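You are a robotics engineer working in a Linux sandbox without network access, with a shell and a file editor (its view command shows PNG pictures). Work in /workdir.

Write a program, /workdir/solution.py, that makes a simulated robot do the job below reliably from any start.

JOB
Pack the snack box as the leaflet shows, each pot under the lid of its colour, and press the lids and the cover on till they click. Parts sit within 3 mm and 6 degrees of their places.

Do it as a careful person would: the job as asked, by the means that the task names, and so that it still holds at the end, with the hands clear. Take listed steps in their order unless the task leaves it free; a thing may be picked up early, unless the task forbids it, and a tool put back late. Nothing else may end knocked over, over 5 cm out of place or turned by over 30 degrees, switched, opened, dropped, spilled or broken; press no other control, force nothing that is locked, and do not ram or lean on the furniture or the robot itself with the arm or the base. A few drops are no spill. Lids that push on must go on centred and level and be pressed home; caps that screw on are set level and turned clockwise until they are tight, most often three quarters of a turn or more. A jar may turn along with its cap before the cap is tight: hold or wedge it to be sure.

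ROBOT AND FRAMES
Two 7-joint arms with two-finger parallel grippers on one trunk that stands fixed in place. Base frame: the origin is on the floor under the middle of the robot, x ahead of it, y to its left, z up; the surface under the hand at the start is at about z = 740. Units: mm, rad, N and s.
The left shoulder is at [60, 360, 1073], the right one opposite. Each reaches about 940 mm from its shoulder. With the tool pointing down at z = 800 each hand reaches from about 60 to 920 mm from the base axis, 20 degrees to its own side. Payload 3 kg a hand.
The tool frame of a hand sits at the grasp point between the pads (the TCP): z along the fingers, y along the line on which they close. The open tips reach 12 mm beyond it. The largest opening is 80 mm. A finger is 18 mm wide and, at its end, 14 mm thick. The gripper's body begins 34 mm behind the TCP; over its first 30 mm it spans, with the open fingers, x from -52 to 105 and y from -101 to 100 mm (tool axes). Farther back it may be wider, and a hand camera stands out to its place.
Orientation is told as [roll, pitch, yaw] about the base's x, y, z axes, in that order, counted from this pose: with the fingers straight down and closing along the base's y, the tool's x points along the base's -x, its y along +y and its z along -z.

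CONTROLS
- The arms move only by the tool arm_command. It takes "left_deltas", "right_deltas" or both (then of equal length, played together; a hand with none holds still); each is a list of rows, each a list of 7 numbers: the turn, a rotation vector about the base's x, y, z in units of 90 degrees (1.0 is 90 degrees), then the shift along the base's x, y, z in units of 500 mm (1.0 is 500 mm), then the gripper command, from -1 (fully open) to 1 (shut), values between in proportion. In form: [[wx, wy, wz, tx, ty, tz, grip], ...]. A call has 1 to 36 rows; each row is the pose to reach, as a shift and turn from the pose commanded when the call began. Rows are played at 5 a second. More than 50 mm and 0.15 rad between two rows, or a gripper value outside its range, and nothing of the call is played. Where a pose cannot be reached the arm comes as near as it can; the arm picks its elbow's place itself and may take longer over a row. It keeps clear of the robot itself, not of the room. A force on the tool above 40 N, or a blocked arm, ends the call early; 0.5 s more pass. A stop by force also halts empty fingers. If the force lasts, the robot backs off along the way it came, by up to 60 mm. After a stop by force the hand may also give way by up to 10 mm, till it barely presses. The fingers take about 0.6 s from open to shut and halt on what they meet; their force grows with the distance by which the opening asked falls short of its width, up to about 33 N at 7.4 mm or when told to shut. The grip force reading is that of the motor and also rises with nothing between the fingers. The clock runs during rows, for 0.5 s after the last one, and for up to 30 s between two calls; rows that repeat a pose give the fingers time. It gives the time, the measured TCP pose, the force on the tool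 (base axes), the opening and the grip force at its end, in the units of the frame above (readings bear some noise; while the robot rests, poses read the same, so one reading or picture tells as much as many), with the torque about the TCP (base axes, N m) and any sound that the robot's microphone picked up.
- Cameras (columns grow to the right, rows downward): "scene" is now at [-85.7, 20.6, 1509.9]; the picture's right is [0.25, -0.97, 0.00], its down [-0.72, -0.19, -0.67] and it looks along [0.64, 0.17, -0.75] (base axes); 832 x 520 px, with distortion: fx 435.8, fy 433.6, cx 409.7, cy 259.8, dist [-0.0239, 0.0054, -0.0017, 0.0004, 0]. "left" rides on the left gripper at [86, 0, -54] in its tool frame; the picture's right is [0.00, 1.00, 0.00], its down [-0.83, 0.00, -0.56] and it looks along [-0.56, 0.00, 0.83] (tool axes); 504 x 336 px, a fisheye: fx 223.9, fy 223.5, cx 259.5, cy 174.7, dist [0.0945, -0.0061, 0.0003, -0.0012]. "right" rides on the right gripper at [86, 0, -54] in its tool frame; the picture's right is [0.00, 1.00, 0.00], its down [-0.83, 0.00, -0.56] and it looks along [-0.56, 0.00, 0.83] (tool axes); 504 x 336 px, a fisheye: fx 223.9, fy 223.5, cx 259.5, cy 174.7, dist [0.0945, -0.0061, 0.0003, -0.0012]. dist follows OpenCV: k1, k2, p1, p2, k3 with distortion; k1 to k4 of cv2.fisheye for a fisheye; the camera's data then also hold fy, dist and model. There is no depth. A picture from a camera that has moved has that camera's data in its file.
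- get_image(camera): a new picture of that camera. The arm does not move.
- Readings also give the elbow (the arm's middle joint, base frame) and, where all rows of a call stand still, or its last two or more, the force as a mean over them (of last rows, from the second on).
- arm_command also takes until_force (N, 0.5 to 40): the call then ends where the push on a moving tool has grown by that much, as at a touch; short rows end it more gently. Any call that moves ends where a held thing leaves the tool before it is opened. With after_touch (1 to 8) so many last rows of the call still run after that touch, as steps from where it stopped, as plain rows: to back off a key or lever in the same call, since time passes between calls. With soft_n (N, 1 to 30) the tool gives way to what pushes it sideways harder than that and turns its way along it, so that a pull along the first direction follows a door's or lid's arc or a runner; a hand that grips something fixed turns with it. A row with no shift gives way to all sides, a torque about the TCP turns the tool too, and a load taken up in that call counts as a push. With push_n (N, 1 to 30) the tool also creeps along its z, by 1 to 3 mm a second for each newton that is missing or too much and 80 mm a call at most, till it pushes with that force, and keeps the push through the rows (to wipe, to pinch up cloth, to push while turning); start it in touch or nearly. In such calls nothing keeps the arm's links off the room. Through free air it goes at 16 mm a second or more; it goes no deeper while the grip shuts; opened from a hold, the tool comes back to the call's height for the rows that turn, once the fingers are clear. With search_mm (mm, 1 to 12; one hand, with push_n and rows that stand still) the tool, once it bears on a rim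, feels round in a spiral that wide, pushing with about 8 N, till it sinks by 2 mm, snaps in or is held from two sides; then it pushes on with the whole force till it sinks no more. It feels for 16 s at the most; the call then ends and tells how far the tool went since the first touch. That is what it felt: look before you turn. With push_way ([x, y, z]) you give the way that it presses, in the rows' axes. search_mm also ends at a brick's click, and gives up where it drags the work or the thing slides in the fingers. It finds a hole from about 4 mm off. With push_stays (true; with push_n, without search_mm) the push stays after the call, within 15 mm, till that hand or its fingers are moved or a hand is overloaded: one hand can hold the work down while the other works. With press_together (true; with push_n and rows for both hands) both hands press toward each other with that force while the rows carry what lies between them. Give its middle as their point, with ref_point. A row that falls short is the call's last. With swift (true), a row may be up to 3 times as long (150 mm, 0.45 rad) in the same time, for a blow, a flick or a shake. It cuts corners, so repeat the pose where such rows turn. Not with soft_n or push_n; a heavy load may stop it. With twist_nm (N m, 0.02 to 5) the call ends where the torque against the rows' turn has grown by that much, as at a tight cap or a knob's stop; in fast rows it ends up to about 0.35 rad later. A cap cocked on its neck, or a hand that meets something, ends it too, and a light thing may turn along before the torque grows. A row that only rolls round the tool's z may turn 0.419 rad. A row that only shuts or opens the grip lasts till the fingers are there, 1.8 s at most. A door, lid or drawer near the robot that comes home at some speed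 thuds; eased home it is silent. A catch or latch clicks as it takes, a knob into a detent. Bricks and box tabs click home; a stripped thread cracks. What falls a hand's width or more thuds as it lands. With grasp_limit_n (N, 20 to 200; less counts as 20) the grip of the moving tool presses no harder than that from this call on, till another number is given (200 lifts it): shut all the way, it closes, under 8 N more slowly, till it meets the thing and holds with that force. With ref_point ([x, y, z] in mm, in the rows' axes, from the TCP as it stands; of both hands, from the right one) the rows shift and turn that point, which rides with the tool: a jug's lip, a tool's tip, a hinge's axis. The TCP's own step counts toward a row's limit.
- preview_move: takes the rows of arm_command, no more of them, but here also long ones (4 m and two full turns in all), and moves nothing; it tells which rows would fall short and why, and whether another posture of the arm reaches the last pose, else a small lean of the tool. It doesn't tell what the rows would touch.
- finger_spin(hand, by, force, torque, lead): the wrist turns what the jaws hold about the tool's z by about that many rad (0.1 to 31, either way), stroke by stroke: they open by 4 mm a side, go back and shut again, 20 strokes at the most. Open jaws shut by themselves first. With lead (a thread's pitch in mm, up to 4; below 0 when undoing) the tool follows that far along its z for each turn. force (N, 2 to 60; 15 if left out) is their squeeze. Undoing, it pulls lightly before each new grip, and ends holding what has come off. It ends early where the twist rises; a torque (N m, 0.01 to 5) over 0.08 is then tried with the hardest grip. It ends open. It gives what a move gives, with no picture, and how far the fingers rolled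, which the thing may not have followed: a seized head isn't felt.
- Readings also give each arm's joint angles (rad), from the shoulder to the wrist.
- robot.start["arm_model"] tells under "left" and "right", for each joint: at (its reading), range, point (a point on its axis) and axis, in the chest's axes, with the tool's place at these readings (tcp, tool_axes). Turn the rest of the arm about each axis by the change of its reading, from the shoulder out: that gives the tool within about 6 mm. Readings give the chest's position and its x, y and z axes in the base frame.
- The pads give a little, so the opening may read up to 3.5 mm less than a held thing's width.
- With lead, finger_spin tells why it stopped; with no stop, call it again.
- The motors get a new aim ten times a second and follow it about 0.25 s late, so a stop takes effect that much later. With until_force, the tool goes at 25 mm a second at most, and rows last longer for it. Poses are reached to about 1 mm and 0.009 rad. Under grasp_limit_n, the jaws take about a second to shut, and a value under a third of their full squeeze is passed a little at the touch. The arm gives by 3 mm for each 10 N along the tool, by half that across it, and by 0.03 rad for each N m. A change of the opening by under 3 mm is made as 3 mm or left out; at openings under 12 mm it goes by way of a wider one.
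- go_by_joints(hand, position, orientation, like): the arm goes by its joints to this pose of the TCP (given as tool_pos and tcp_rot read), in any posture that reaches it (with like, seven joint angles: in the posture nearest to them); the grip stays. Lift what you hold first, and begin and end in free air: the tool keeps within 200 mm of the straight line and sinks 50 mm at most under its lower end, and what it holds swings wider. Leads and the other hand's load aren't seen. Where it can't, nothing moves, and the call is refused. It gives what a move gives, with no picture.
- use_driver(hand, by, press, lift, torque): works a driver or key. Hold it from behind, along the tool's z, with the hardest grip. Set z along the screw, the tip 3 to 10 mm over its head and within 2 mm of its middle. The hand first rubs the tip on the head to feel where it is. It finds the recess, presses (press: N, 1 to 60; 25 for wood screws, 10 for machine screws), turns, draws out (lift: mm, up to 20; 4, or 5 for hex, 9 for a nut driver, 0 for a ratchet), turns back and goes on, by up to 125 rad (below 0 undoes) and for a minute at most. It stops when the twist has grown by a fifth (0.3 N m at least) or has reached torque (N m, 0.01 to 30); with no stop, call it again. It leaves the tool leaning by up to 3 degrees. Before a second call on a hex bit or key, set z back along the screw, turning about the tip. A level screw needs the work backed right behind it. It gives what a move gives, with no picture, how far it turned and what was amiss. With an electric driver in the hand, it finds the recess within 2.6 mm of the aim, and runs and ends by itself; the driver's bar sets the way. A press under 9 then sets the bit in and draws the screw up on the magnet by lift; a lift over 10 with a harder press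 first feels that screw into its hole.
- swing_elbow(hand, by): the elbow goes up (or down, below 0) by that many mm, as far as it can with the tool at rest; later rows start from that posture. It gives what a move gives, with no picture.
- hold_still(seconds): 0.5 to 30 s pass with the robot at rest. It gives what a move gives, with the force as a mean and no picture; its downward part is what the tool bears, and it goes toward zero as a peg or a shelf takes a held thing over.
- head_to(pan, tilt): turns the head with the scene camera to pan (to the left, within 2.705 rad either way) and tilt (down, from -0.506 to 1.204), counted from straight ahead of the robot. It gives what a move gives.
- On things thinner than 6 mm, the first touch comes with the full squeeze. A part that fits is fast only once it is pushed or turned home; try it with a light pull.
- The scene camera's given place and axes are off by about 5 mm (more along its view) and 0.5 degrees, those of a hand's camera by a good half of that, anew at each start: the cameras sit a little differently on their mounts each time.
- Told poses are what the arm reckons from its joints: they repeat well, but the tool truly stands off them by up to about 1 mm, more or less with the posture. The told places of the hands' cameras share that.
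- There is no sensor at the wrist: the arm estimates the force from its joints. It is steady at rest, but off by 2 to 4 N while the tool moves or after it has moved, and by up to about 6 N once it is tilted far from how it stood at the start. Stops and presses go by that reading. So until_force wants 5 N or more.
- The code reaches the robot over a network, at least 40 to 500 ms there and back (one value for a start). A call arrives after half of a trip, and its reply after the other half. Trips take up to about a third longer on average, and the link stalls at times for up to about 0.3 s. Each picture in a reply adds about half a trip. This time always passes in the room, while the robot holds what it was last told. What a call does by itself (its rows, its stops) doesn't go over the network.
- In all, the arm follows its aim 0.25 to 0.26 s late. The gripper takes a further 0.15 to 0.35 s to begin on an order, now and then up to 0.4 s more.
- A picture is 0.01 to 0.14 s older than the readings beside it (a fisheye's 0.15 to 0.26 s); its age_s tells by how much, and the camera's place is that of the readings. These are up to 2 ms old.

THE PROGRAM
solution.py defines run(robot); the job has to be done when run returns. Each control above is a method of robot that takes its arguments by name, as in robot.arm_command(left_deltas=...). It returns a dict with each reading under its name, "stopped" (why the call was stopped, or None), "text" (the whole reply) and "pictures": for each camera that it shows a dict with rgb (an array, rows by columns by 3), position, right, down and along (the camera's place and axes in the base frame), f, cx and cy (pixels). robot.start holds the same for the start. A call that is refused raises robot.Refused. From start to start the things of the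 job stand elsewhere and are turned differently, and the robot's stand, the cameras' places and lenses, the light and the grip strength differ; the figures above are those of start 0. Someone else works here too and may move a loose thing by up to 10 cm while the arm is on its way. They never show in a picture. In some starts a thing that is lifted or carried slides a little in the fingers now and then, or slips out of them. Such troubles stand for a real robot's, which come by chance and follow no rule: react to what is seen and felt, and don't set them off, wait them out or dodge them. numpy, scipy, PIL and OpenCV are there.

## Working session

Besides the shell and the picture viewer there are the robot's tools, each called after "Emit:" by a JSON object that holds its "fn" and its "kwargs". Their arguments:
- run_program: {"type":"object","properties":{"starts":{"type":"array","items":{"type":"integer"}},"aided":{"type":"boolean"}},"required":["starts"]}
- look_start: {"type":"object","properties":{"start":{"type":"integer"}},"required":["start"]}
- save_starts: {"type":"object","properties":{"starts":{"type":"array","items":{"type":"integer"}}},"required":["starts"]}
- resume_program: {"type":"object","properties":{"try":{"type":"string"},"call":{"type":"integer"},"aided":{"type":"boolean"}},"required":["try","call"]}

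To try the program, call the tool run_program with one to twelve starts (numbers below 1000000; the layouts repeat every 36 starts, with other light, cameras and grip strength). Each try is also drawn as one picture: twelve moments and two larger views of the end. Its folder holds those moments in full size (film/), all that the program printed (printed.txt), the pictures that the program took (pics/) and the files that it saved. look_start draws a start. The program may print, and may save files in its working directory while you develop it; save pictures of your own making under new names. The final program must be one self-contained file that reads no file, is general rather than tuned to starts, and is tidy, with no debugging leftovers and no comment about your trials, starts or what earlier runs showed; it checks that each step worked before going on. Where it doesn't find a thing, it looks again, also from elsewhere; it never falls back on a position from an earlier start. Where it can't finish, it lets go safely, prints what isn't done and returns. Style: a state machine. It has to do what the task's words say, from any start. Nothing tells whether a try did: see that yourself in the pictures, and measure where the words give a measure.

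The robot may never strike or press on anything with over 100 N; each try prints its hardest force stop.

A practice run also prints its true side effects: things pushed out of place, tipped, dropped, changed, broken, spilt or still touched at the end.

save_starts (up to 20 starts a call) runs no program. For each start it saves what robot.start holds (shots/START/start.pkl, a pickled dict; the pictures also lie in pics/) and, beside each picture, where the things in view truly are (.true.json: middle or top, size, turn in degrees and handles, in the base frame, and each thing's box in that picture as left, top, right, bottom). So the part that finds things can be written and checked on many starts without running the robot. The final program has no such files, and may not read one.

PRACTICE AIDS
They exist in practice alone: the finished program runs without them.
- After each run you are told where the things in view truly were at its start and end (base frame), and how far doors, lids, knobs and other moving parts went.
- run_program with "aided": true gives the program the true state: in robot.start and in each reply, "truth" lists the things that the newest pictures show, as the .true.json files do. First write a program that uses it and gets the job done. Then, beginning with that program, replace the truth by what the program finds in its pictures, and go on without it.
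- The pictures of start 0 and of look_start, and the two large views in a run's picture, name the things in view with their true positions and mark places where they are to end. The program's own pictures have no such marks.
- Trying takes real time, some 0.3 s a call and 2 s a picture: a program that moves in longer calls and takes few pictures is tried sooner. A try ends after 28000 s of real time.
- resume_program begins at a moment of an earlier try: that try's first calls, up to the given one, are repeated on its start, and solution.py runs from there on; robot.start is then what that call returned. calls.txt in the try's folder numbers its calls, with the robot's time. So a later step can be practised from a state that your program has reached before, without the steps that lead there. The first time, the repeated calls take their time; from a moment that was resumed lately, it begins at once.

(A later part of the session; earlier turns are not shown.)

View /workdir/v/scenes0.png

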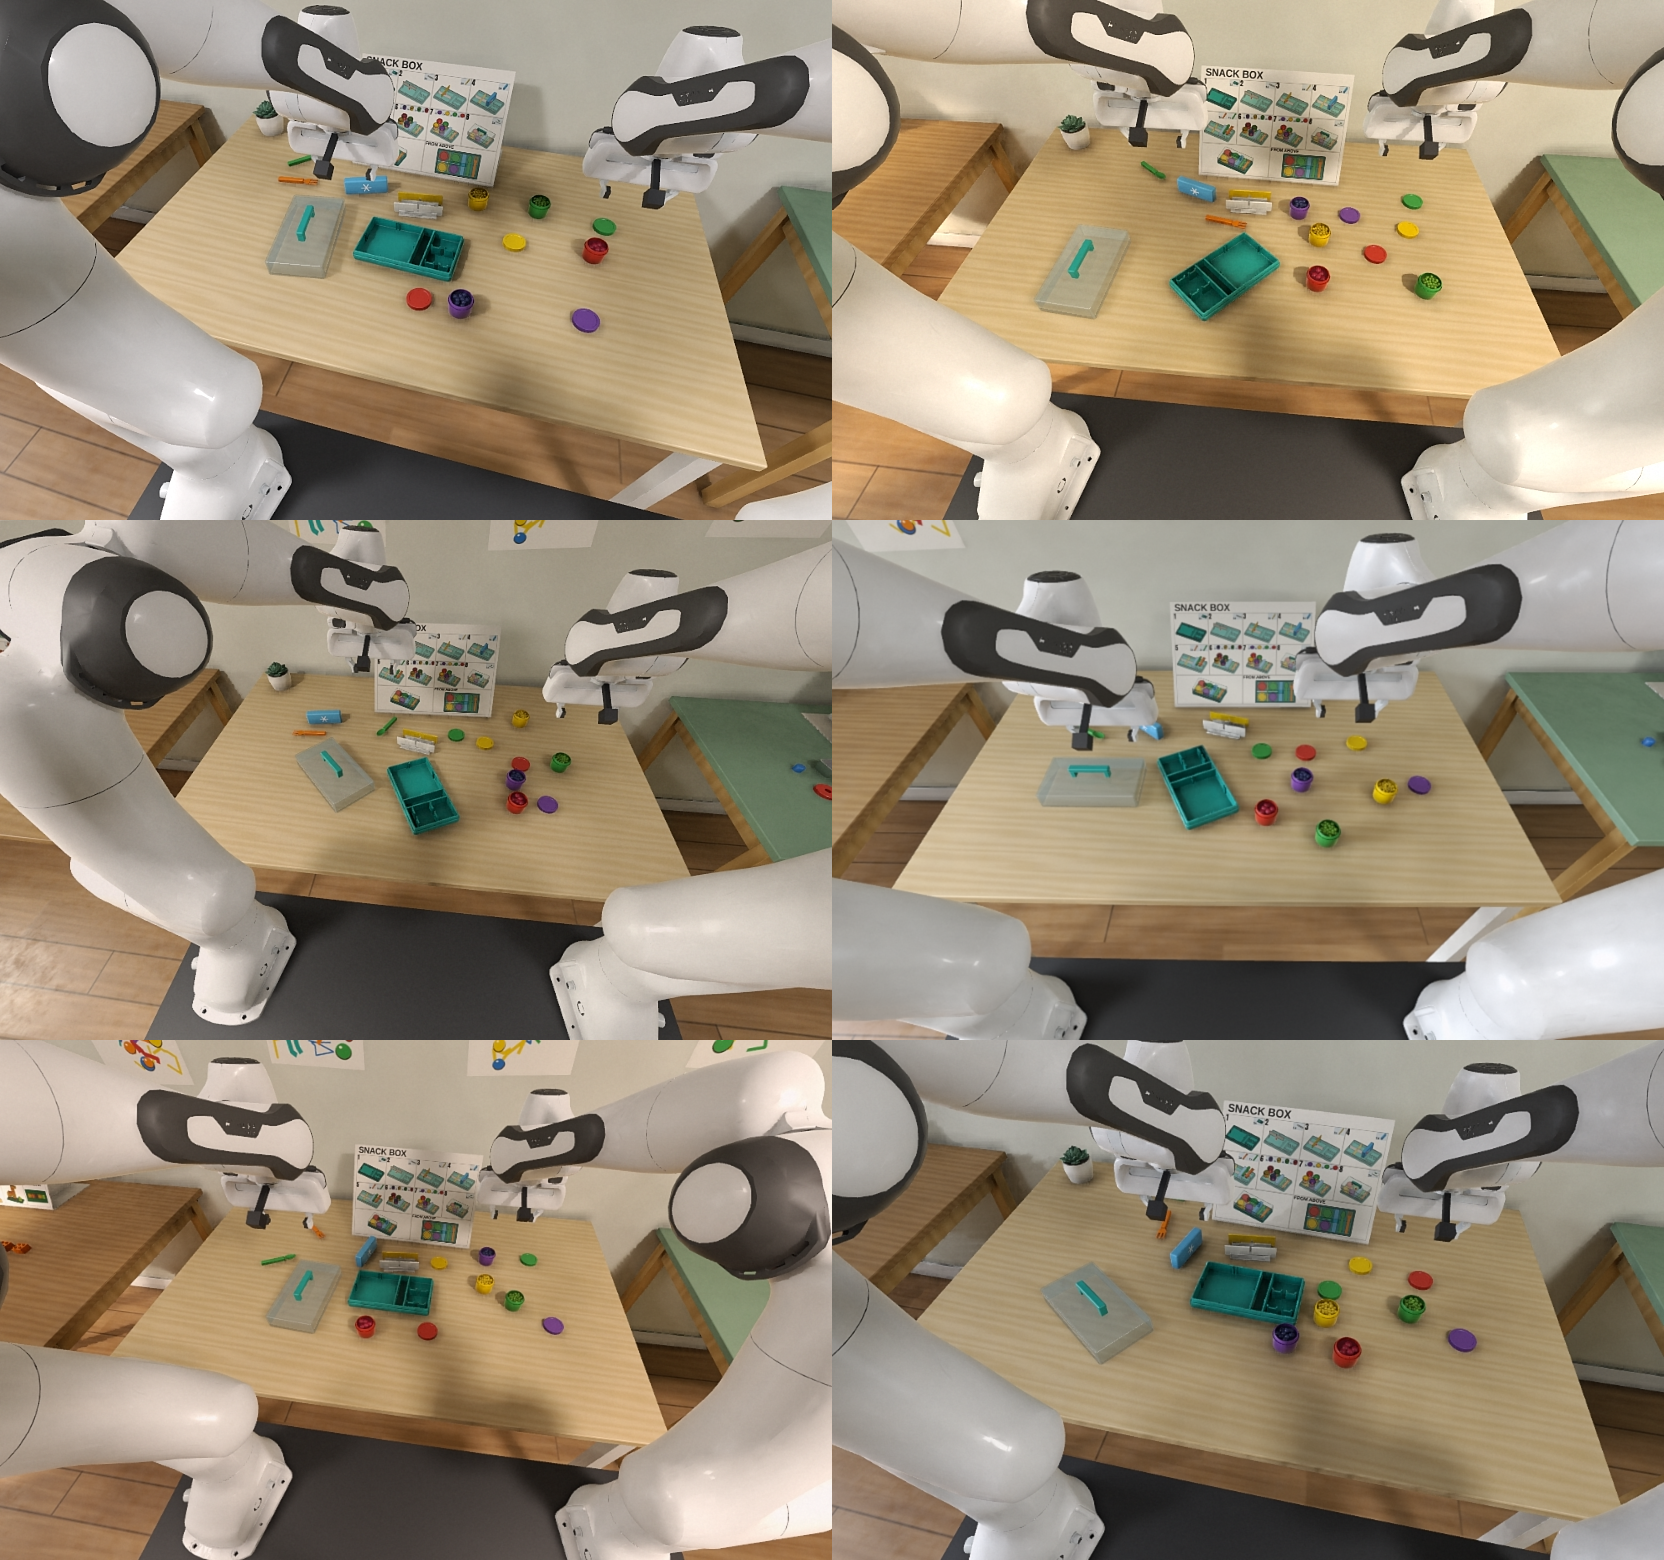

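View /workdir/v/scenes6.png

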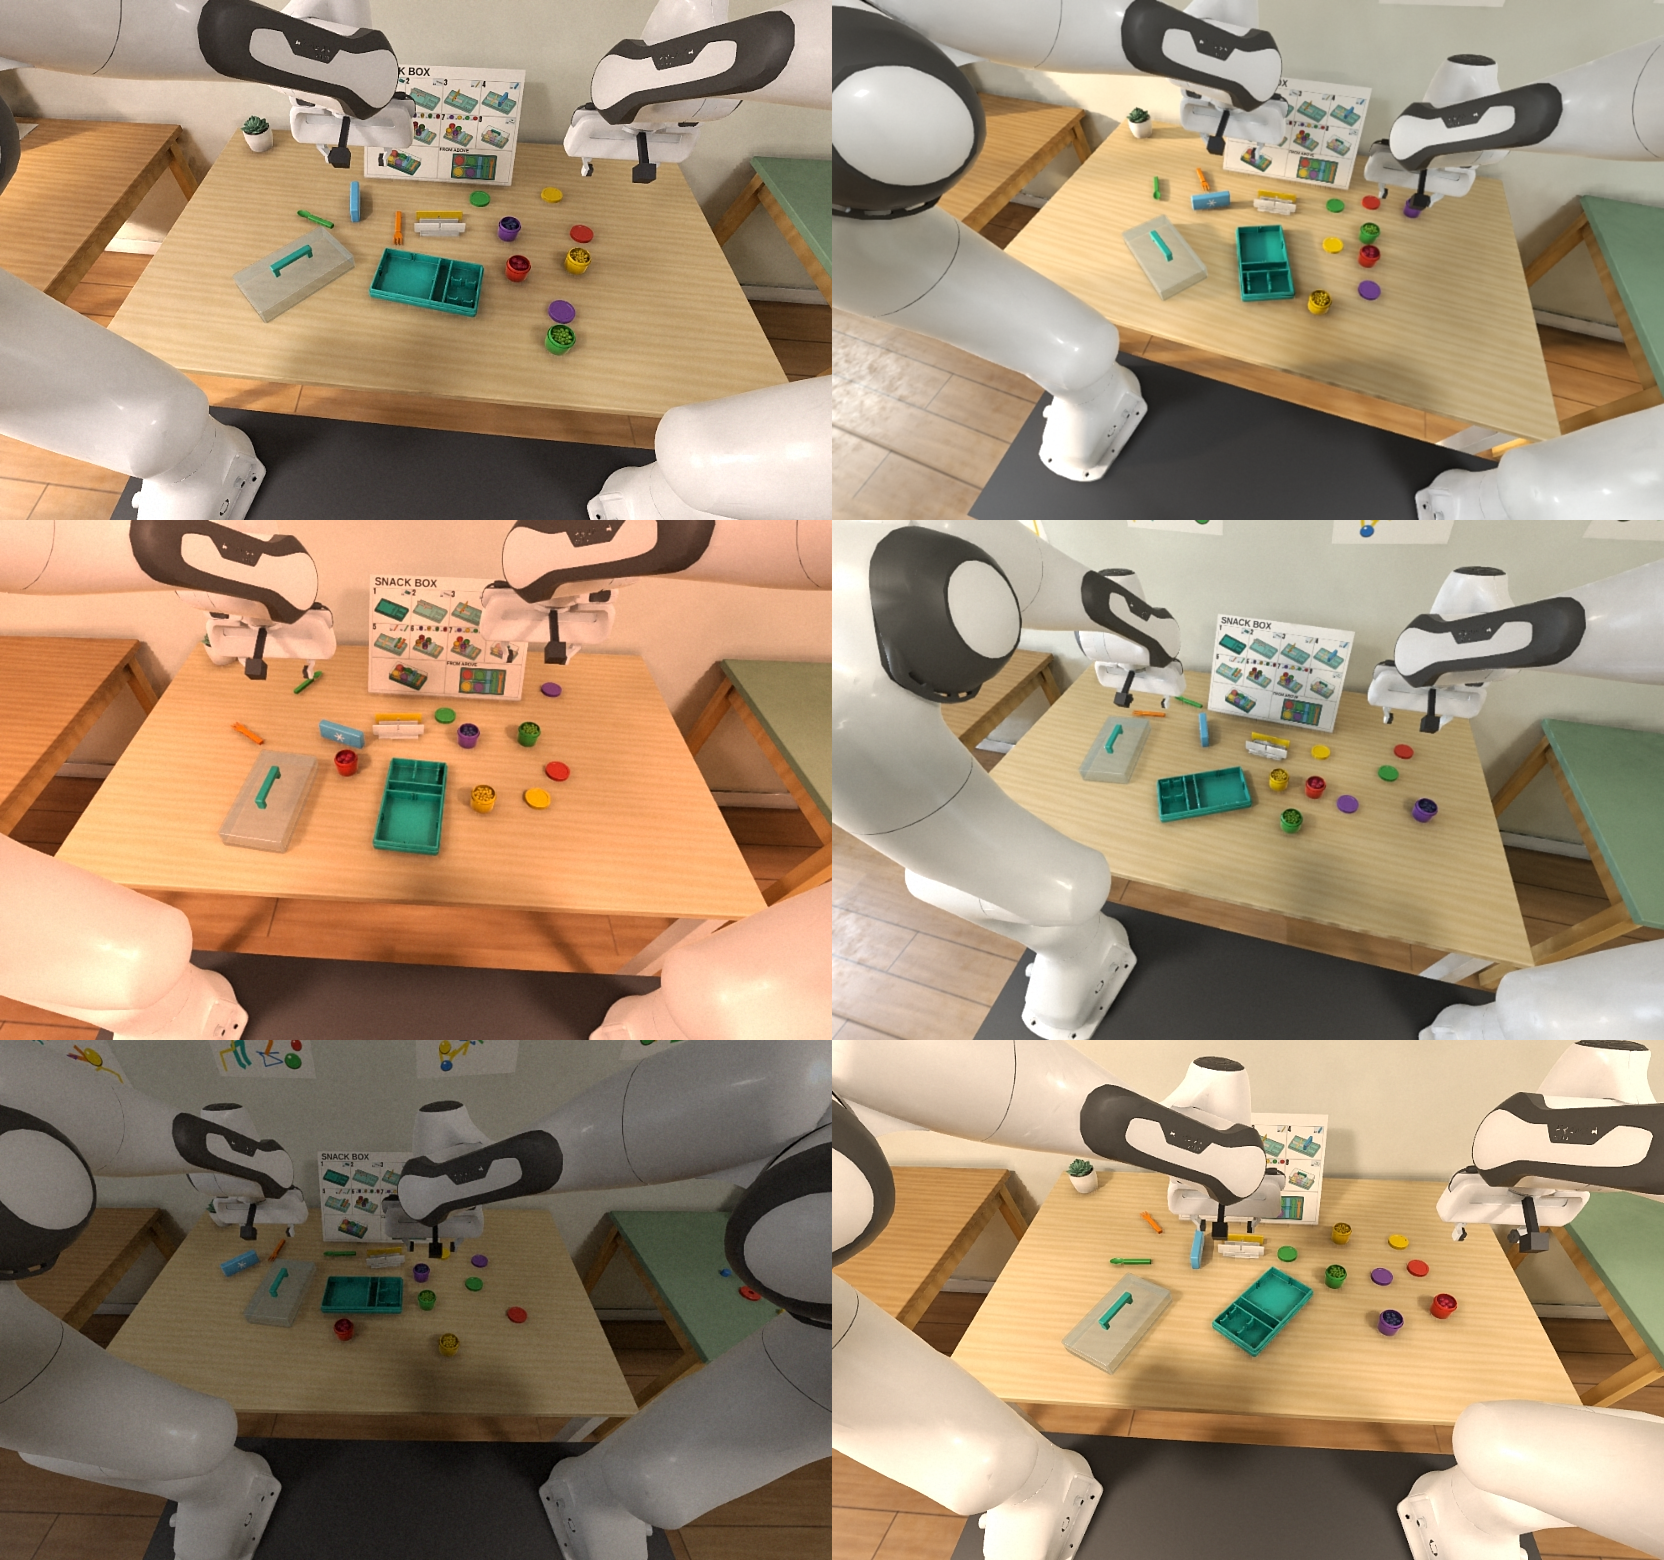

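```bash
cd /workdir && cat > dev/stats.py <<'E'
import json, numpy as np, pickle, collections
T=collections.defaultdict(dict)
for i in range(36):
    for c in ['scene','left','right']:
        for t in json.load(open(f'shots/{i}/pics/000_{c}.true.json'))['things']:
            T[t['name']][i]=t
for n,d in T.items():
    C=np.array([t['centre'] for t in d.values()]); S=np.array([t['size'] for t in d.values()]); Y=np.array([t['yaw'] for t in d.values()])
    print(f"{n:22s} n={len(d)} min",C.min(0),'max',C.max(0),'size',S.min(0),S.max(0),'z',set(tuple(t['foot_top_z']) for t in d.values()) if len(set(tuple(t['foot_top_z']) for t in d.values()))<4 else 'many', set(k for t in d.values() for k in t)-{'name','centre','size','yaw','tilt','foot_top_z','box'})
    print('    yaw',Y.astype(int).tolist())
for i in range(36):
    d=pickle.load(open(f'shots/{i}/start.pkl','rb'))
    p=d['pictures']
    print(i,d['left_tool_pos'],d['left_tcp_rot'],d['right_tool_pos'],d['right_tcp_rot'],d['chest position'],p['scene']['position'],p['scene']['f'],p['left']['f'],p['right']['f'],d['head pan, tilt'],T['teal snack box'][i]['centre'])
E
python3 dev/stats.py
```

```text
teal snack box         n=36 min [446. -35. 757.] max [652. 262. 757.] size [241. 135.  35.] [241. 135.  35.] z {(740.0, 775.0)} set()
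    yaw [-94, 137, -154, 25, -91, -93, -98, -159, -4, 116, -90, 143, 108, -87, -170, 6, -42, -153, -94, 124, 170, -89, 81, 91, -126, -90, -94, -10, -3, -90, 175, -172, 153, 9, 77, 48]
white divider          n=36 min [ 614. -125.  759.] max [798. 270. 759.] size [127.   4.  30.] [127.   4.  30.] z {(744.0, 774.0)} set()
    yaw [-84, -89, -103, -107, -85, -84, -85, -85, -86, -97, -81, -91, -102, -77, -68, -112, -64, -69, -84, -78, -72, -106, -76, -126, -65, -112, -67, -97, -77, -92, -91, -80, -76, -85, -95, -102]
yellow divider         n=36 min [ 657. -109.  759.] max [840. 280. 759.] size [119.   4.  30.] [119.   4.  30.] z {(744.0, 774.0)} set()
    yaw [-84, -89, -103, -107, -85, -84, -85, -85, -86, -97, -81, -91, -102, -77, -68, -112, -64, -69, -84, -78, -72, -106, -76, -126, -65, -112, -67, -97, -77, -92, -91, -80, -76, -85, -95, -102]
ice pack               n=36 min [481.  72. 763.] max [952. 574. 763.] size [ 22. 117.  46.] [ 22. 117.  46.] z {(740.0, 786.0)} set()
    yaw [19, 159, -171, -40, 76, -105, 100, -152, -20, -69, -137, 90, -2, -105, 80, -97, 66, -118, -111, 109, 5, -16, 175, 131, 156, 88, -121, -87, -118, 4, 90, -163, -104, -109, 48, 16]
green toddler spoon    n=36 min [635. 101. 746.] max [937. 605. 746.] size [ 24. 113.  12.] [ 24. 113.  12.] z {(740.0, 752.0)} set()
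    yaw [-136, 141, 64, 148, -153, -8, -23, 117, -119, -16, 3, 4, -24, -14, -12, 128, 6, -10, -67, -3, 10, -8, 1, 14, -94, 21, -136, 161, -162, -176, -6, -8, -5, -145, 175, 36]
orange toddler fork    n=36 min [657. 107. 746.] max [929. 609. 746.] size [ 22. 114.  12.] [ 22. 114.  12.] z {(740.0, 752.0)} set()
    yaw [-173, 169, 4, 143, 136, 96, 95, 125, -35, 6, 82, -50, 25, 179, -178, -143, 179, 64, 33, -63, -129, -157, -141, -119, -1, -58, 83, -109, -140, -30, -81, -160, -144, 73, 175, 153]
red snack pot          n=36 min [ 365. -456.  762.] max [859. 193. 762.] size [54. 54. 44.] [54. 54. 44.] z {(740.0, 784.0)} set()
    yaw [54, 172, 170, 77, -129, 81, -155, -73, -88, 101, 164, -25, 103, 166, 70, 150, 137, -64, -105, 71, 34, -72, -4, -107, -111, 144, -113, 67, -156, -2, -56, 50, 86, -168, -11, 172]
green snack pot        n=36 min [ 350. -387.  762.] max [832.  80. 762.] size [54. 54. 44.] [54. 54. 44.] z {(740.0, 784.0)} set()
    yaw [99, 28, -165, 145, 10, -112, 1, -3, 69, 175, 3, 72, 69, 130, 119, 97, -1, 70, 112, 71, -1, -92, 29, -180, 161, -111, 161, 143, 0, 172, 23, 171, 96, 44, -96, 114]
yellow snack pot       n=36 min [ 407. -386.  762.] max [934. 206. 762.] size [54. 54. 44.] [54. 54. 44.] z {(740.0, 784.0)} set()
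    yaw [81, 70, 42, 100, -29, 110, -166, -45, 78, -92, 165, 118, -141, 99, -153, 78, -53, -172, -67, 131, -9, -96, 92, 79, 43, 146, -114, 45, 137, -96, 158, -167, -74, 70, -26, -39]
purple snack pot       n=36 min [ 388. -474.  762.] max [850.  62. 762.] size [54. 54. 44.] [54. 54. 44.] z {(740.0, 784.0)} set()
    yaw [-39, -62, 5, 23, 121, 77, -31, 75, 144, -102, -66, 145, 120, 55, -136, -16, -86, -79, -127, -27, -178, -109, 110, -36, -15, -150, 1, -64, 49, -5, -55, -158, 3, 29, -99, -151]
red pot lid            n=36 min [ 373. -450.  745.] max [904. 153. 745.] size [56. 56. 10.] [56. 56. 10.] z {(740.0, 750.0)} set()
    yaw [-178, -34, -153, -179, 40, -62, 103, 164, 171, -63, 118, -30, -8, -159, -99, -119, 113, 52, 13, 132, -100, 19, 160, 103, 159, -116, -75, -113, -75, -61, -9, -126, -127, 135, 93, 171]
green pot lid          n=36 min [ 417. -416.  745.] max [911.  77. 745.] size [56. 56. 10.] [56. 56. 10.] z {(740.0, 750.0)} set()
    yaw [-178, 146, -140, -107, -145, 24, 147, 114, -16, 78, -56, -51, 2, -13, 85, 60, -29, 159, -116, 106, 174, -100, -139, 32, 44, 174, -100, 10, 158, 55, -171, 59, 12, 21, -126, 19]
yellow pot lid         n=36 min [ 414. -400.  745.] max [885.  15. 745.] size [56. 56. 10.] [56. 56. 10.] z {(740.0, 750.0)} set()
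    yaw [-115, -142, -154, -152, 46, 115, -40, -46, -34, -126, -91, -150, 60, 162, -65, -1, 151, 7, 12, 34, 74, -73, -5, -19, -131, 123, 11, 167, -144, -94, 70, -86, -124, 157, 98, 140]
purple pot lid         n=36 min [ 428. -441.  745.] max [930. -76. 745.] size [56. 56. 10.] [56. 56. 10.] z {(740.0, 750.0)} set()
    yaw [-136, 45, -45, -172, 39, -38, -94, 80, 65, -86, -131, 80, 79, 68, 173, -123, -163, 140, 27, 1, 74, 78, -116, 123, -132, 46, 32, 121, 157, -78, -2, 180, 5, 175, 162, 105]
snack box cover        n=36 min [432. 160. 776.] max [645. 562. 776.] size [241. 135.  73.] [241. 135.  73.] z {(740.0, 813.0)} set()
    yaw [-172, -4, -135, -90, -4, -125, -43, 51, 174, -173, -7, 155, 75, 114, 12, 70, -92, -61, -16, -57, -19, 75, 94, -91, -156, 159, 57, -49, -105, 91, 133, 117, -82, -3, -161, 179]
small drainer          n=32 min [636.   5. 746.] max [803. 275. 746.] size [100.  70.  13.] [100.  70.  13.] z {(740.0, 753.0)} set()
    yaw [-84, -89, -103, -85, -84, -85, -85, -86, -97, -81, -91, -102, -77, -112, -64, -69, -78, -72, -106, -76, -126, -65, -67, -97, -77, -92, -91, -80, -76, -85, -95, -102]
0 [550.2, 314.9, 1008.6] [0.0, 0.0, 0.0] [609.3, -208.9, 1007.1] [0.0, 0.0, 0.0] [-0.2, -0.1, 1072.9] [ -85.7   20.6 1509.9] 435.8 223.9 223.9 [0.257, 0.841] [617.0, 211.0, 757.0]
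1 [556.4, 221.3, 1063.6] [0.002, 0.002, 0.0] [622.1, -279.2, 1025.8] [0.0, 0.0, 0.0] [-0.0, 0.0, 1072.9] [ -85.4    6.4 1506.9] 394.0 223.9 223.9 [0.082, 0.88] [479.0, 86.0, 757.0]
2 [625.0, 168.5, 1062.5] [0.0, 0.0, 0.002] [532.1, -319.2, 1037.6] [0.0, 0.0, 0.0] [0.1, -0.0, 1072.9] [ -85.6    8.9 1506.9] 328.7 223.9 223.9 [0.113, 0.88] [489.0, 33.0, 757.0]
3 [474.3, 257.0, 1018.0] [0.0, 0.0, 0.0] [501.7, -183.3, 1054.1] [0.0, 0.0, 0.0] [0.2, -0.1, 1072.9] [-8.2900e+01  3.0000e-01  1.5101e+03] 400.3 223.9 223.9 [0.003, 0.84] [589.0, 126.0, 757.0]
4 [467.5, 339.6, 1083.9] [0.0, 0.0, 0.002] [669.9, -160.4, 1006.9] [0.0, 0.0, 0.0] [-0.2, -0.0, 1072.9] [ -83.9    9.7 1509.4] 336.4 223.9 223.9 [0.12, 0.848] [594.0, 146.0, 757.0]
5 [533.0, 256.8, 1015.1] [0.0, 0.0, 0.001] [615.0, -189.7, 982.2] [0.0, 0.0, 0.0] [-0.0, -0.0, 1073.0] [ -85.1   16.5 1509.4] 447.4 223.9 223.9 [0.206, 0.848] [600.0, 140.0, 757.0]
6 [515.1, 159.1, 1062.7] [0.0, 0.0, 0.0] [547.2, -300.1, 1042.4] [0.0, 0.0, 0.0] [-0.1, -0.0, 1072.8] [ -85.     7.6 1507.5] 413.7 223.9 223.9 [0.096, 0.871] [488.0, 22.0, 757.0]
7 [513.1, 216.3, 1080.0] [0.0, 0.0, 0.0] [578.2, -153.1, 989.6] [0.0, 0.0, 0.002] [0.1, -0.0, 1073.1] [ -89.2   22.1 1505.7] 357.0 223.9 223.9 [0.288, 0.895] [503.0, 134.0, 757.0]
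8 [547.9, 262.5, 1053.6] [0.0, 0.002, 0.0] [569.5, -174.6, 1085.8] [0.0, 0.0, 0.0] [0.0, -0.1, 1073.1] [ -84.3    4.1 1508.1] 436.0 223.9 223.9 [0.052, 0.864] [500.0, 28.0, 757.0]
9 [559.8, 403.0, 988.5] [0.0, 0.0, 0.0] [560.8, -188.0, 1034.8] [0.0, 0.0, 0.0] [-0.0, -0.0, 1073.0] [ -85.8   18.6 1509.1] 362.5 223.9 223.9 [0.234, 0.852] [495.0, 262.0, 757.0]
10 [569.0, 347.0, 1010.2] [0.0, 0.0, 0.0] [483.6, -44.3, 1038.9] [0.0, 0.0, -0.002] [0.0, -0.1, 1073.1] [ -84.     2.  1508.6] 332.0 223.9 223.9 [0.024, 0.857] [595.0, 150.0, 757.0]
11 [481.0, 64.1, 1023.1] [0.0, 0.0, 0.0] [425.3, -383.9, 1072.6] [0.0, 0.0, 0.002] [0.0, 0.0, 1073.1] [ -86.1    4.4 1505.6] 386.2 223.9 223.9 [0.058, 0.895] [493.0, -20.0, 757.0]
12 [613.7, 331.7, 1003.9] [0.0, 0.0, -0.002] [576.1, -261.5, 1010.5] [0.0, 0.0, -0.003] [-0.1, -0.0, 1073.1] [ -87.8   18.1 1506. ] 347.3 223.9 223.9 [0.234, 0.89] [512.0, 128.0, 757.0]
13 [489.8, 200.0, 1022.3] [0.0, 0.0, -0.002] [459.4, -230.7, 1030.5] [0.0, 0.002, 0.0] [0.0, 0.2, 1072.9] [ -86.3   10.9 1506.3] 371.8 223.9 223.9 [0.14, 0.887] [649.0, 12.0, 757.0]
14 [431.0, 556.9, 1082.7] [0.0, 0.0, 0.0] [405.0, -367.1, 1080.5] [0.002, 0.0, 0.002] [-0.1, 0.1, 1073.0] [ -84.5   -8.  1508.4] 365.5 223.9 223.9 [-0.099, 0.86] [468.0, -35.0, 757.0]
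15 [570.5, 232.6, 1029.2] [0.0, 0.0, 0.0] [456.6, -248.6, 1001.4] [0.002, 0.002, -0.003] [-0.1, 0.1, 1072.9] [ -86.1   10.3 1506.5] 419.3 223.9 223.9 [0.131, 0.885] [477.0, 80.0, 757.0]
16 [550.6, 220.9, 988.7] [-0.002, -0.002, 0.004] [532.8, -206.8, 980.4] [0.0, 0.002, 0.002] [-0.1, 0.2, 1073.0] [ -86.8    9.3 1505.2] 378.8 223.9 223.9 [0.12, 0.901] [446.0, 47.0, 757.0]
17 [459.3, 243.8, 1055.8] [-0.001, 0.0, -0.001] [596.9, -176.5, 1040.5] [0.0, 0.0, 0.0] [0.1, -0.0, 1073.0] [ -84.3   12.3 1509.5] 364.2 223.9 223.9 [0.154, 0.846] [459.0, 129.0, 757.0]
18 [437.1, 325.1, 1050.4] [0.0, 0.0, 0.002] [531.9, -152.6, 1069.5] [0.0, 0.0, 0.0] [-0.0, -0.1, 1073.1] [ -86.4   22.1 1509.6] 418.4 223.9 223.9 [0.278, 0.845] [607.0, 204.0, 757.0]
19 [536.8, 233.5, 1029.6] [0.0, 0.0, 0.0] [527.9, -251.8, 1067.8] [0.0, 0.0, 0.002] [0.1, 0.1, 1073.2] [ -84.4    9.8 1508.6] 334.6 223.9 223.9 [0.124, 0.857] [534.0, 47.0, 757.0]
20 [507.1, 270.6, 1032.6] [0.0, 0.002, 0.002] [643.3, -219.4, 1061.6] [0.0, 0.0, 0.002] [0.1, 0.1, 1073.0] [ -85.5   15.3 1508.4] 400.2 223.9 223.9 [0.194, 0.86] [511.0, 184.0, 757.0]
21 [541.9, 219.0, 988.0] [-0.002, -0.002, 0.002] [471.7, -230.0, 1070.4] [0.0, 0.002, 0.0] [-0.1, -0.0, 1072.9] [ -83.4    2.6 1509.4] 400.1 223.9 223.9 [0.033, 0.848] [652.0, 0.0, 757.0]
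22 [525.8, 333.8, 1044.0] [0.0, 0.002, -0.004] [598.7, -112.8, 1084.5] [0.0, 0.0, 0.0] [0.2, 0.0, 1073.1] [ -87.8   22.1 1507.5] 425.8 223.9 223.9 [0.283, 0.871] [448.0, 168.0, 757.0]
23 [569.8, 244.4, 1052.3] [0.0, 0.0, 0.0] [580.6, -217.2, 1088.2] [0.0, 0.0, 0.0] [-0.2, 0.0, 1073.3] [ -83.9    6.1 1509. ] 361.1 223.9 223.9 [0.075, 0.852] [579.0, 119.0, 757.0]
24 [606.0, 129.5, 1064.7] [0.0, 0.0, 0.0] [464.7, -365.8, 1005.2] [0.0, 0.002, 0.002] [0.1, -0.1, 1072.9] [ -85.3    1.7 1506.6] 426.9 223.9 223.9 [0.023, 0.883] [504.0, 7.0, 757.0]
25 [505.1, 227.1, 986.3] [0.0, -0.002, 0.0] [477.5, -252.5, 1066.8] [0.0, 0.0, 0.002] [0.1, -0.1, 1072.9] [ -88.8   -9.7 1502.8] 363.4 223.9 223.9 [-0.129, 0.932] [595.0, 0.0, 757.0]
26 [599.3, 184.1, 1004.6] [0.0, -0.002, -0.002] [475.5, -213.7, 1011.0] [0.0, 0.0, 0.0] [-0.0, -0.0, 1073.0] [-8.1200e+01 -9.0000e-01  1.5128e+03] 328.1 223.9 223.9 [-0.012, 0.806] [591.0, 67.0, 757.0]
27 [516.4, 272.0, 1020.4] [0.0, 0.0, 0.0] [621.9, -209.1, 1062.5] [0.0, -0.002, 0.002] [0.1, 0.1, 1073.2] [ -86.1   10.3 1506.5] 343.6 223.9 223.9 [0.131, 0.885] [491.0, 103.0, 757.0]
28 [547.2, 232.1, 1079.1] [0.0, 0.0, 0.002] [581.9, -165.1, 1072.0] [0.0, 0.0, 0.0] [0.1, -0.0, 1073.2] [ -82.5   14.5 1512.9] 368.5 223.9 223.9 [0.176, 0.805] [523.0, 225.0, 757.0]
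29 [528.3, 168.3, 1060.2] [0.0, 0.0, 0.0] [641.8, -228.9, 1057.7] [0.0, 0.0, 0.002] [-0.1, -0.1, 1072.8] [ -82.6   -3.  1510.6] 369.4 223.9 223.9 [-0.037, 0.833] [603.0, 48.0, 757.0]
30 [523.3, 269.1, 1041.8] [0.0, -0.002, 0.0] [582.4, -155.9, 1022.8] [0.002, 0.0, -0.002] [-0.1, 0.0, 1072.9] [ -90.    24.4 1505.5] 441.0 223.9 223.9 [0.318, 0.897] [550.0, 192.0, 757.0]
31 [577.8, 349.3, 1085.4] [0.0, -0.002, 0.002] [479.7, -72.2, 1045.7] [0.0, 0.0, 0.002] [-0.0, -0.1, 1072.9] [ -86.    17.1 1508.2] 440.8 223.9 223.9 [0.215, 0.862] [501.0, 220.0, 757.0]
32 [563.3, 259.9, 1003.6] [0.0, -0.002, 0.0] [485.4, -205.5, 1001.9] [0.0, 0.0, 0.001] [0.0, -0.1, 1073.1] [ -86.6   18.3 1507.7] 336.1 223.9 223.9 [0.234, 0.869] [491.0, 223.0, 757.0]
33 [586.7, 189.0, 1062.8] [0.0, 0.0, 0.002] [546.1, -259.4, 1072.6] [0.0, 0.0, -0.002] [-0.1, -0.0, 1073.0] [ -84.8    6.1 1507.6] 347.6 223.9 223.9 [0.077, 0.869] [542.0, 82.0, 757.0]
34 [534.5, 278.4, 1073.9] [0.0, 0.002, 0.001] [568.6, -151.7, 1025.5] [0.002, 0.003, -0.003] [-0.1, -0.0, 1072.9] [ -87.6   15.4 1505.6] 443.2 223.9 223.9 [0.199, 0.895] [526.0, 169.0, 757.0]
35 [667.3, 149.5, 1001.1] [0.0, -0.002, 0.002] [426.8, -295.9, 1036.7] [0.0, 0.0, 0.004] [-0.1, 0.1, 1073.1] [-8.5700e+01 -3.0000e-01  1.5061e+03] 446.9 223.9 223.9 [-0.003, 0.888] [506.0, 14.0, 757.0]
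```

```bash
cd /workdir && python3 -c "
import cv2, numpy as np
a=cv2.imread('shots/1/pics/000_scene.png')[60:195,360:530]
b=cv2.imread('shots/5/pics/000_scene.png')[55:205,380:570]
c=cv2.imread('shots/9/pics/000_scene.png')[85:220,365:535]
ims=[cv2.resize(x,(850,675),interpolation=cv2.INTER_CUBIC) for x in (a,b)]
cv2.imwrite('v/a.png',np.hstack(ims))
"
```

```text
(no output)
```

View /workdir/v/a.png

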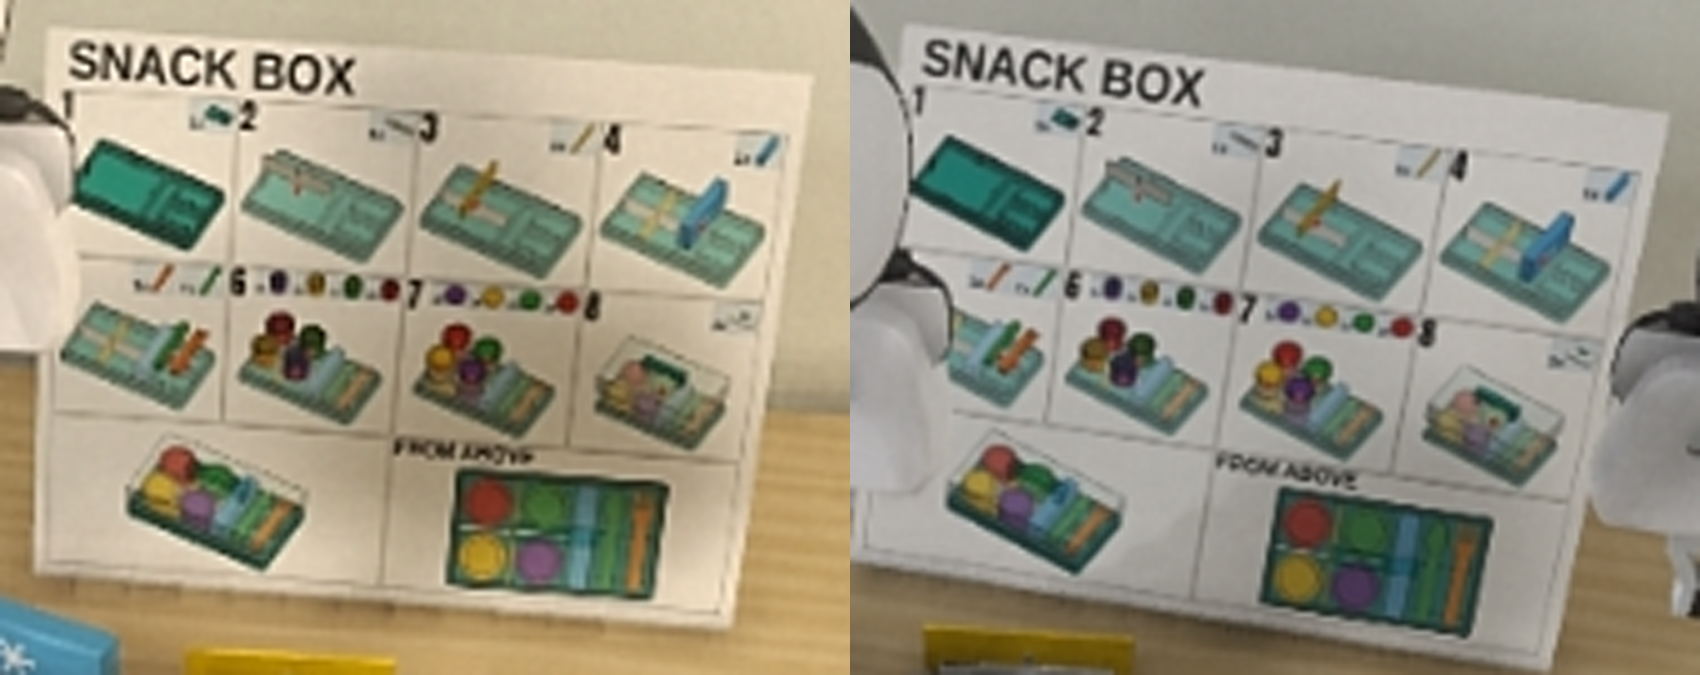

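```bash
cd /workdir && cat > dev/cam.py <<'E'
import numpy as np, cv2, json, pickle
def loadpic(base):
    d=json.load(open(base+'.json'))
    for k in ('position','right','down','along','dist'): d[k]=np.array(d[k],float)
    d['rgb']=cv2.imread(base+'.png')[:,:,::-1].copy()
    return d
def project(p,P):
    P=np.asarray(P,float); Q=P-p['position']
    x=Q@p['right'];y=Q@p['down'];z=Q@p['along']
    k=p['dist']
    if p['model']=='fisheye':
        r=np.hypot(x,y)+1e-12; th=np.arctan2(r,z); t2=th*th
        td=th*(1+t2*(k[0]+t2*(k[1]+t2*(k[2]+t2*k[3]))))
        u=td*x/r; v=td*y/r
    else:
        a=x/z;b=y/z;r2=a*a+b*b
        g=1+r2*(k[0]+r2*(k[1]+r2*k[4]))
        u=a*g+2*k[2]*a*b+k[3]*(r2+2*a*a); v=b*g+k[2]*(r2+2*b*b)+2*k[3]*a*b
    return np.stack([p['f']*u+p['cx'],p['fy']*v+p['cy']],-1)
def truth(i):
    T={}
    for c in ['scene','left','right']:
        for t in json.load(open(f'/workdir/shots/{i}/pics/000_{c}.true.json'))['things']: T[t['name']]=t
    return T
E
cat > dev/leaf.py <<'E'
import sys; sys.path.insert(0,'dev')
from cam import *
ims=[]
for i in range(36):
    p=loadpic(f'shots/{i}/pics/000_scene'); T=truth(i)
    c=np.array(T['white divider']['centre'])+[190,-70,100]
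    u,v=project(p,c).astype(int)
    im=cv2.copyMakeBorder(p['rgb'],200,200,200,200,0)[v+200-80:v+200+80,u+200-110:u+200+110]
    im=cv2.resize(im,None,fx=1.4,fy=1.4,interpolation=cv2.INTER_CUBIC)[:,:,::-1].copy()
    im=np.clip(im*(130/im.mean()),0,255).astype(np.uint8)
    cv2.putText(im,str(i),(5,20),0,0.7,(0,0,255),2)
    ims.append(im)
cv2.imwrite('v/a.png',np.vstack([np.hstack(ims[r*6:r*6+6]) for r in range(6)]))
E
python3 dev/leaf.py
```

```text
(no output)
```

View /workdir/v/a.png

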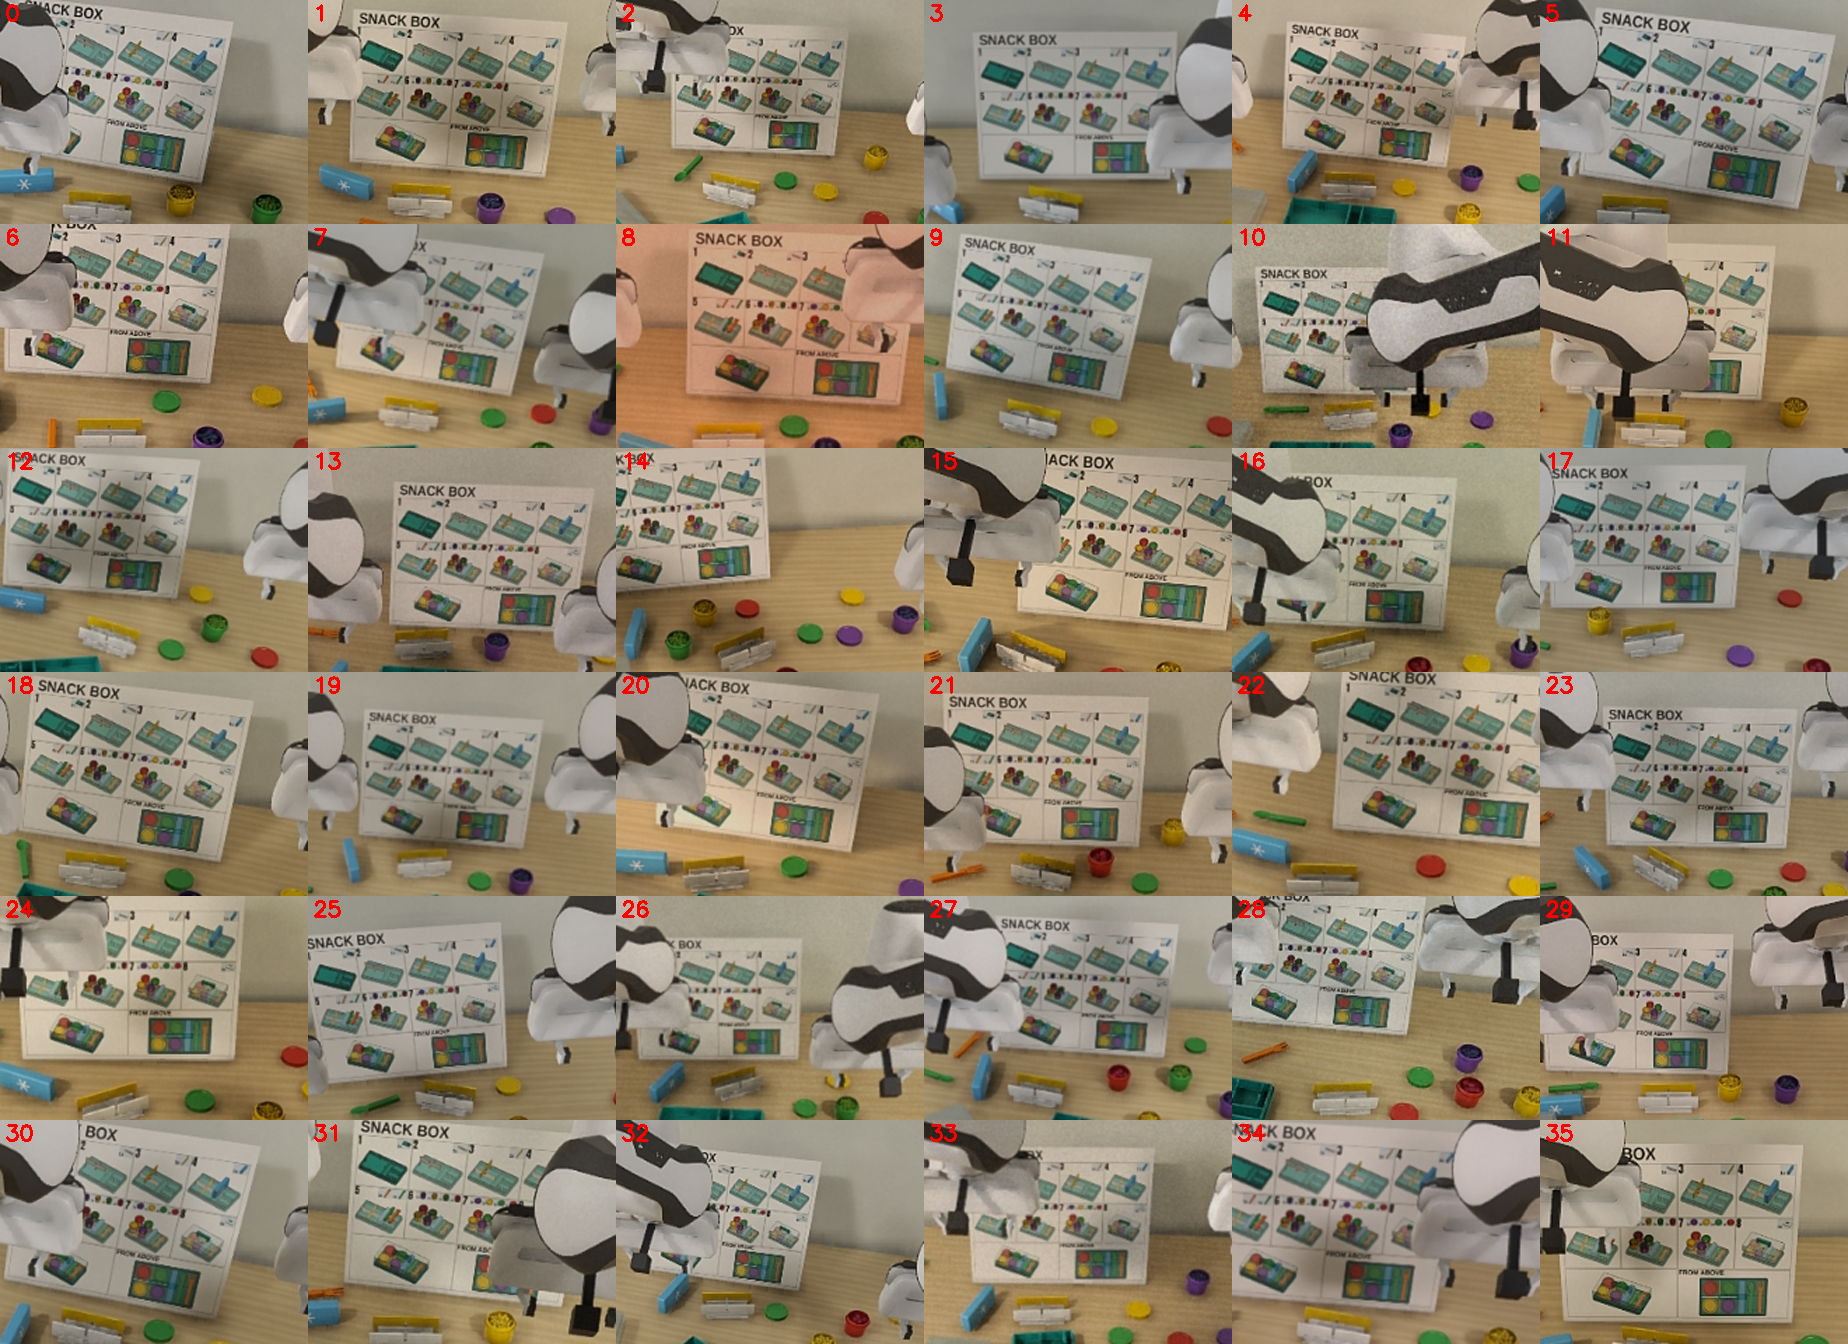

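Emit:
{"fn": "look_start", "kwargs": {"start": 1}}

```text
t: 0.0
left_tool_pos: [556.4, 221.3, 1063.6]
left_tcp_rot: [0.002, 0.002, 0.0]
left_contact_force: [0.0, 0.0, 0.0]
left_ft_torque: [0.0, 0.0, 0.0]
left_grip_width: 80.0
left_gripper_force: 0.0
left_joint angles: [0.185, -0.086, 0.086, 2.189, 0.007, 1.04, 0.267]
left_elbow: [113.0, 343.1, 1394.9]
right_tool_pos: [622.1, -279.2, 1025.8]
right_tcp_rot: [0.0, 0.0, 0.0]
right_contact_force: [0.0, 0.0, 0.0]
right_ft_torque: [0.0, 0.0, 0.0]
right_grip_width: 80.0
right_gripper_force: 0.0
right_joint angles: [0.094, 0.105, 0.049, 2.058, -0.007, 0.979, 0.147]
right_elbow: [174.0, -345.2, 1379.0]
chest position: [-0.0, 0.0, 1072.9]
chest axes: [[1.0, 0.0004, 0.0], [-0.0004, 1.0, 0.0], [0.0, 0.0, 1.0]]
head pan, tilt: [0.082, 0.88]
pictures: runs/003_start1/pics/000_scene.png, runs/003_start1/pics/000_right.png, runs/003_start1/pics/000_left.png
```

View /workdir/runs/003_start1/pics/000_scene.png

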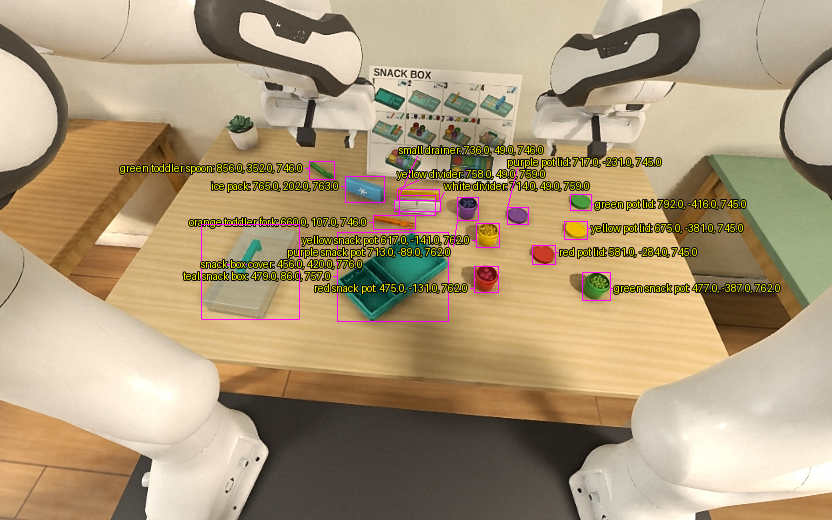

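```bash
cd /workdir && ls -R runs | head; python3 -c "
import cv2, numpy as np
ims=[cv2.imread(f'shots/{i}/pics/000_left.png') for i in [1,2,6,8,10,11]]
cv2.imwrite('v/a.png',np.vstack([np.hstack(ims[:3]),np.hstack(ims[3:])]))
"
```

```text
runs:
003_start1

runs/003_start1:
pics

runs/003_start1/pics:
000_left.json
000_left.png
000_right.json
```

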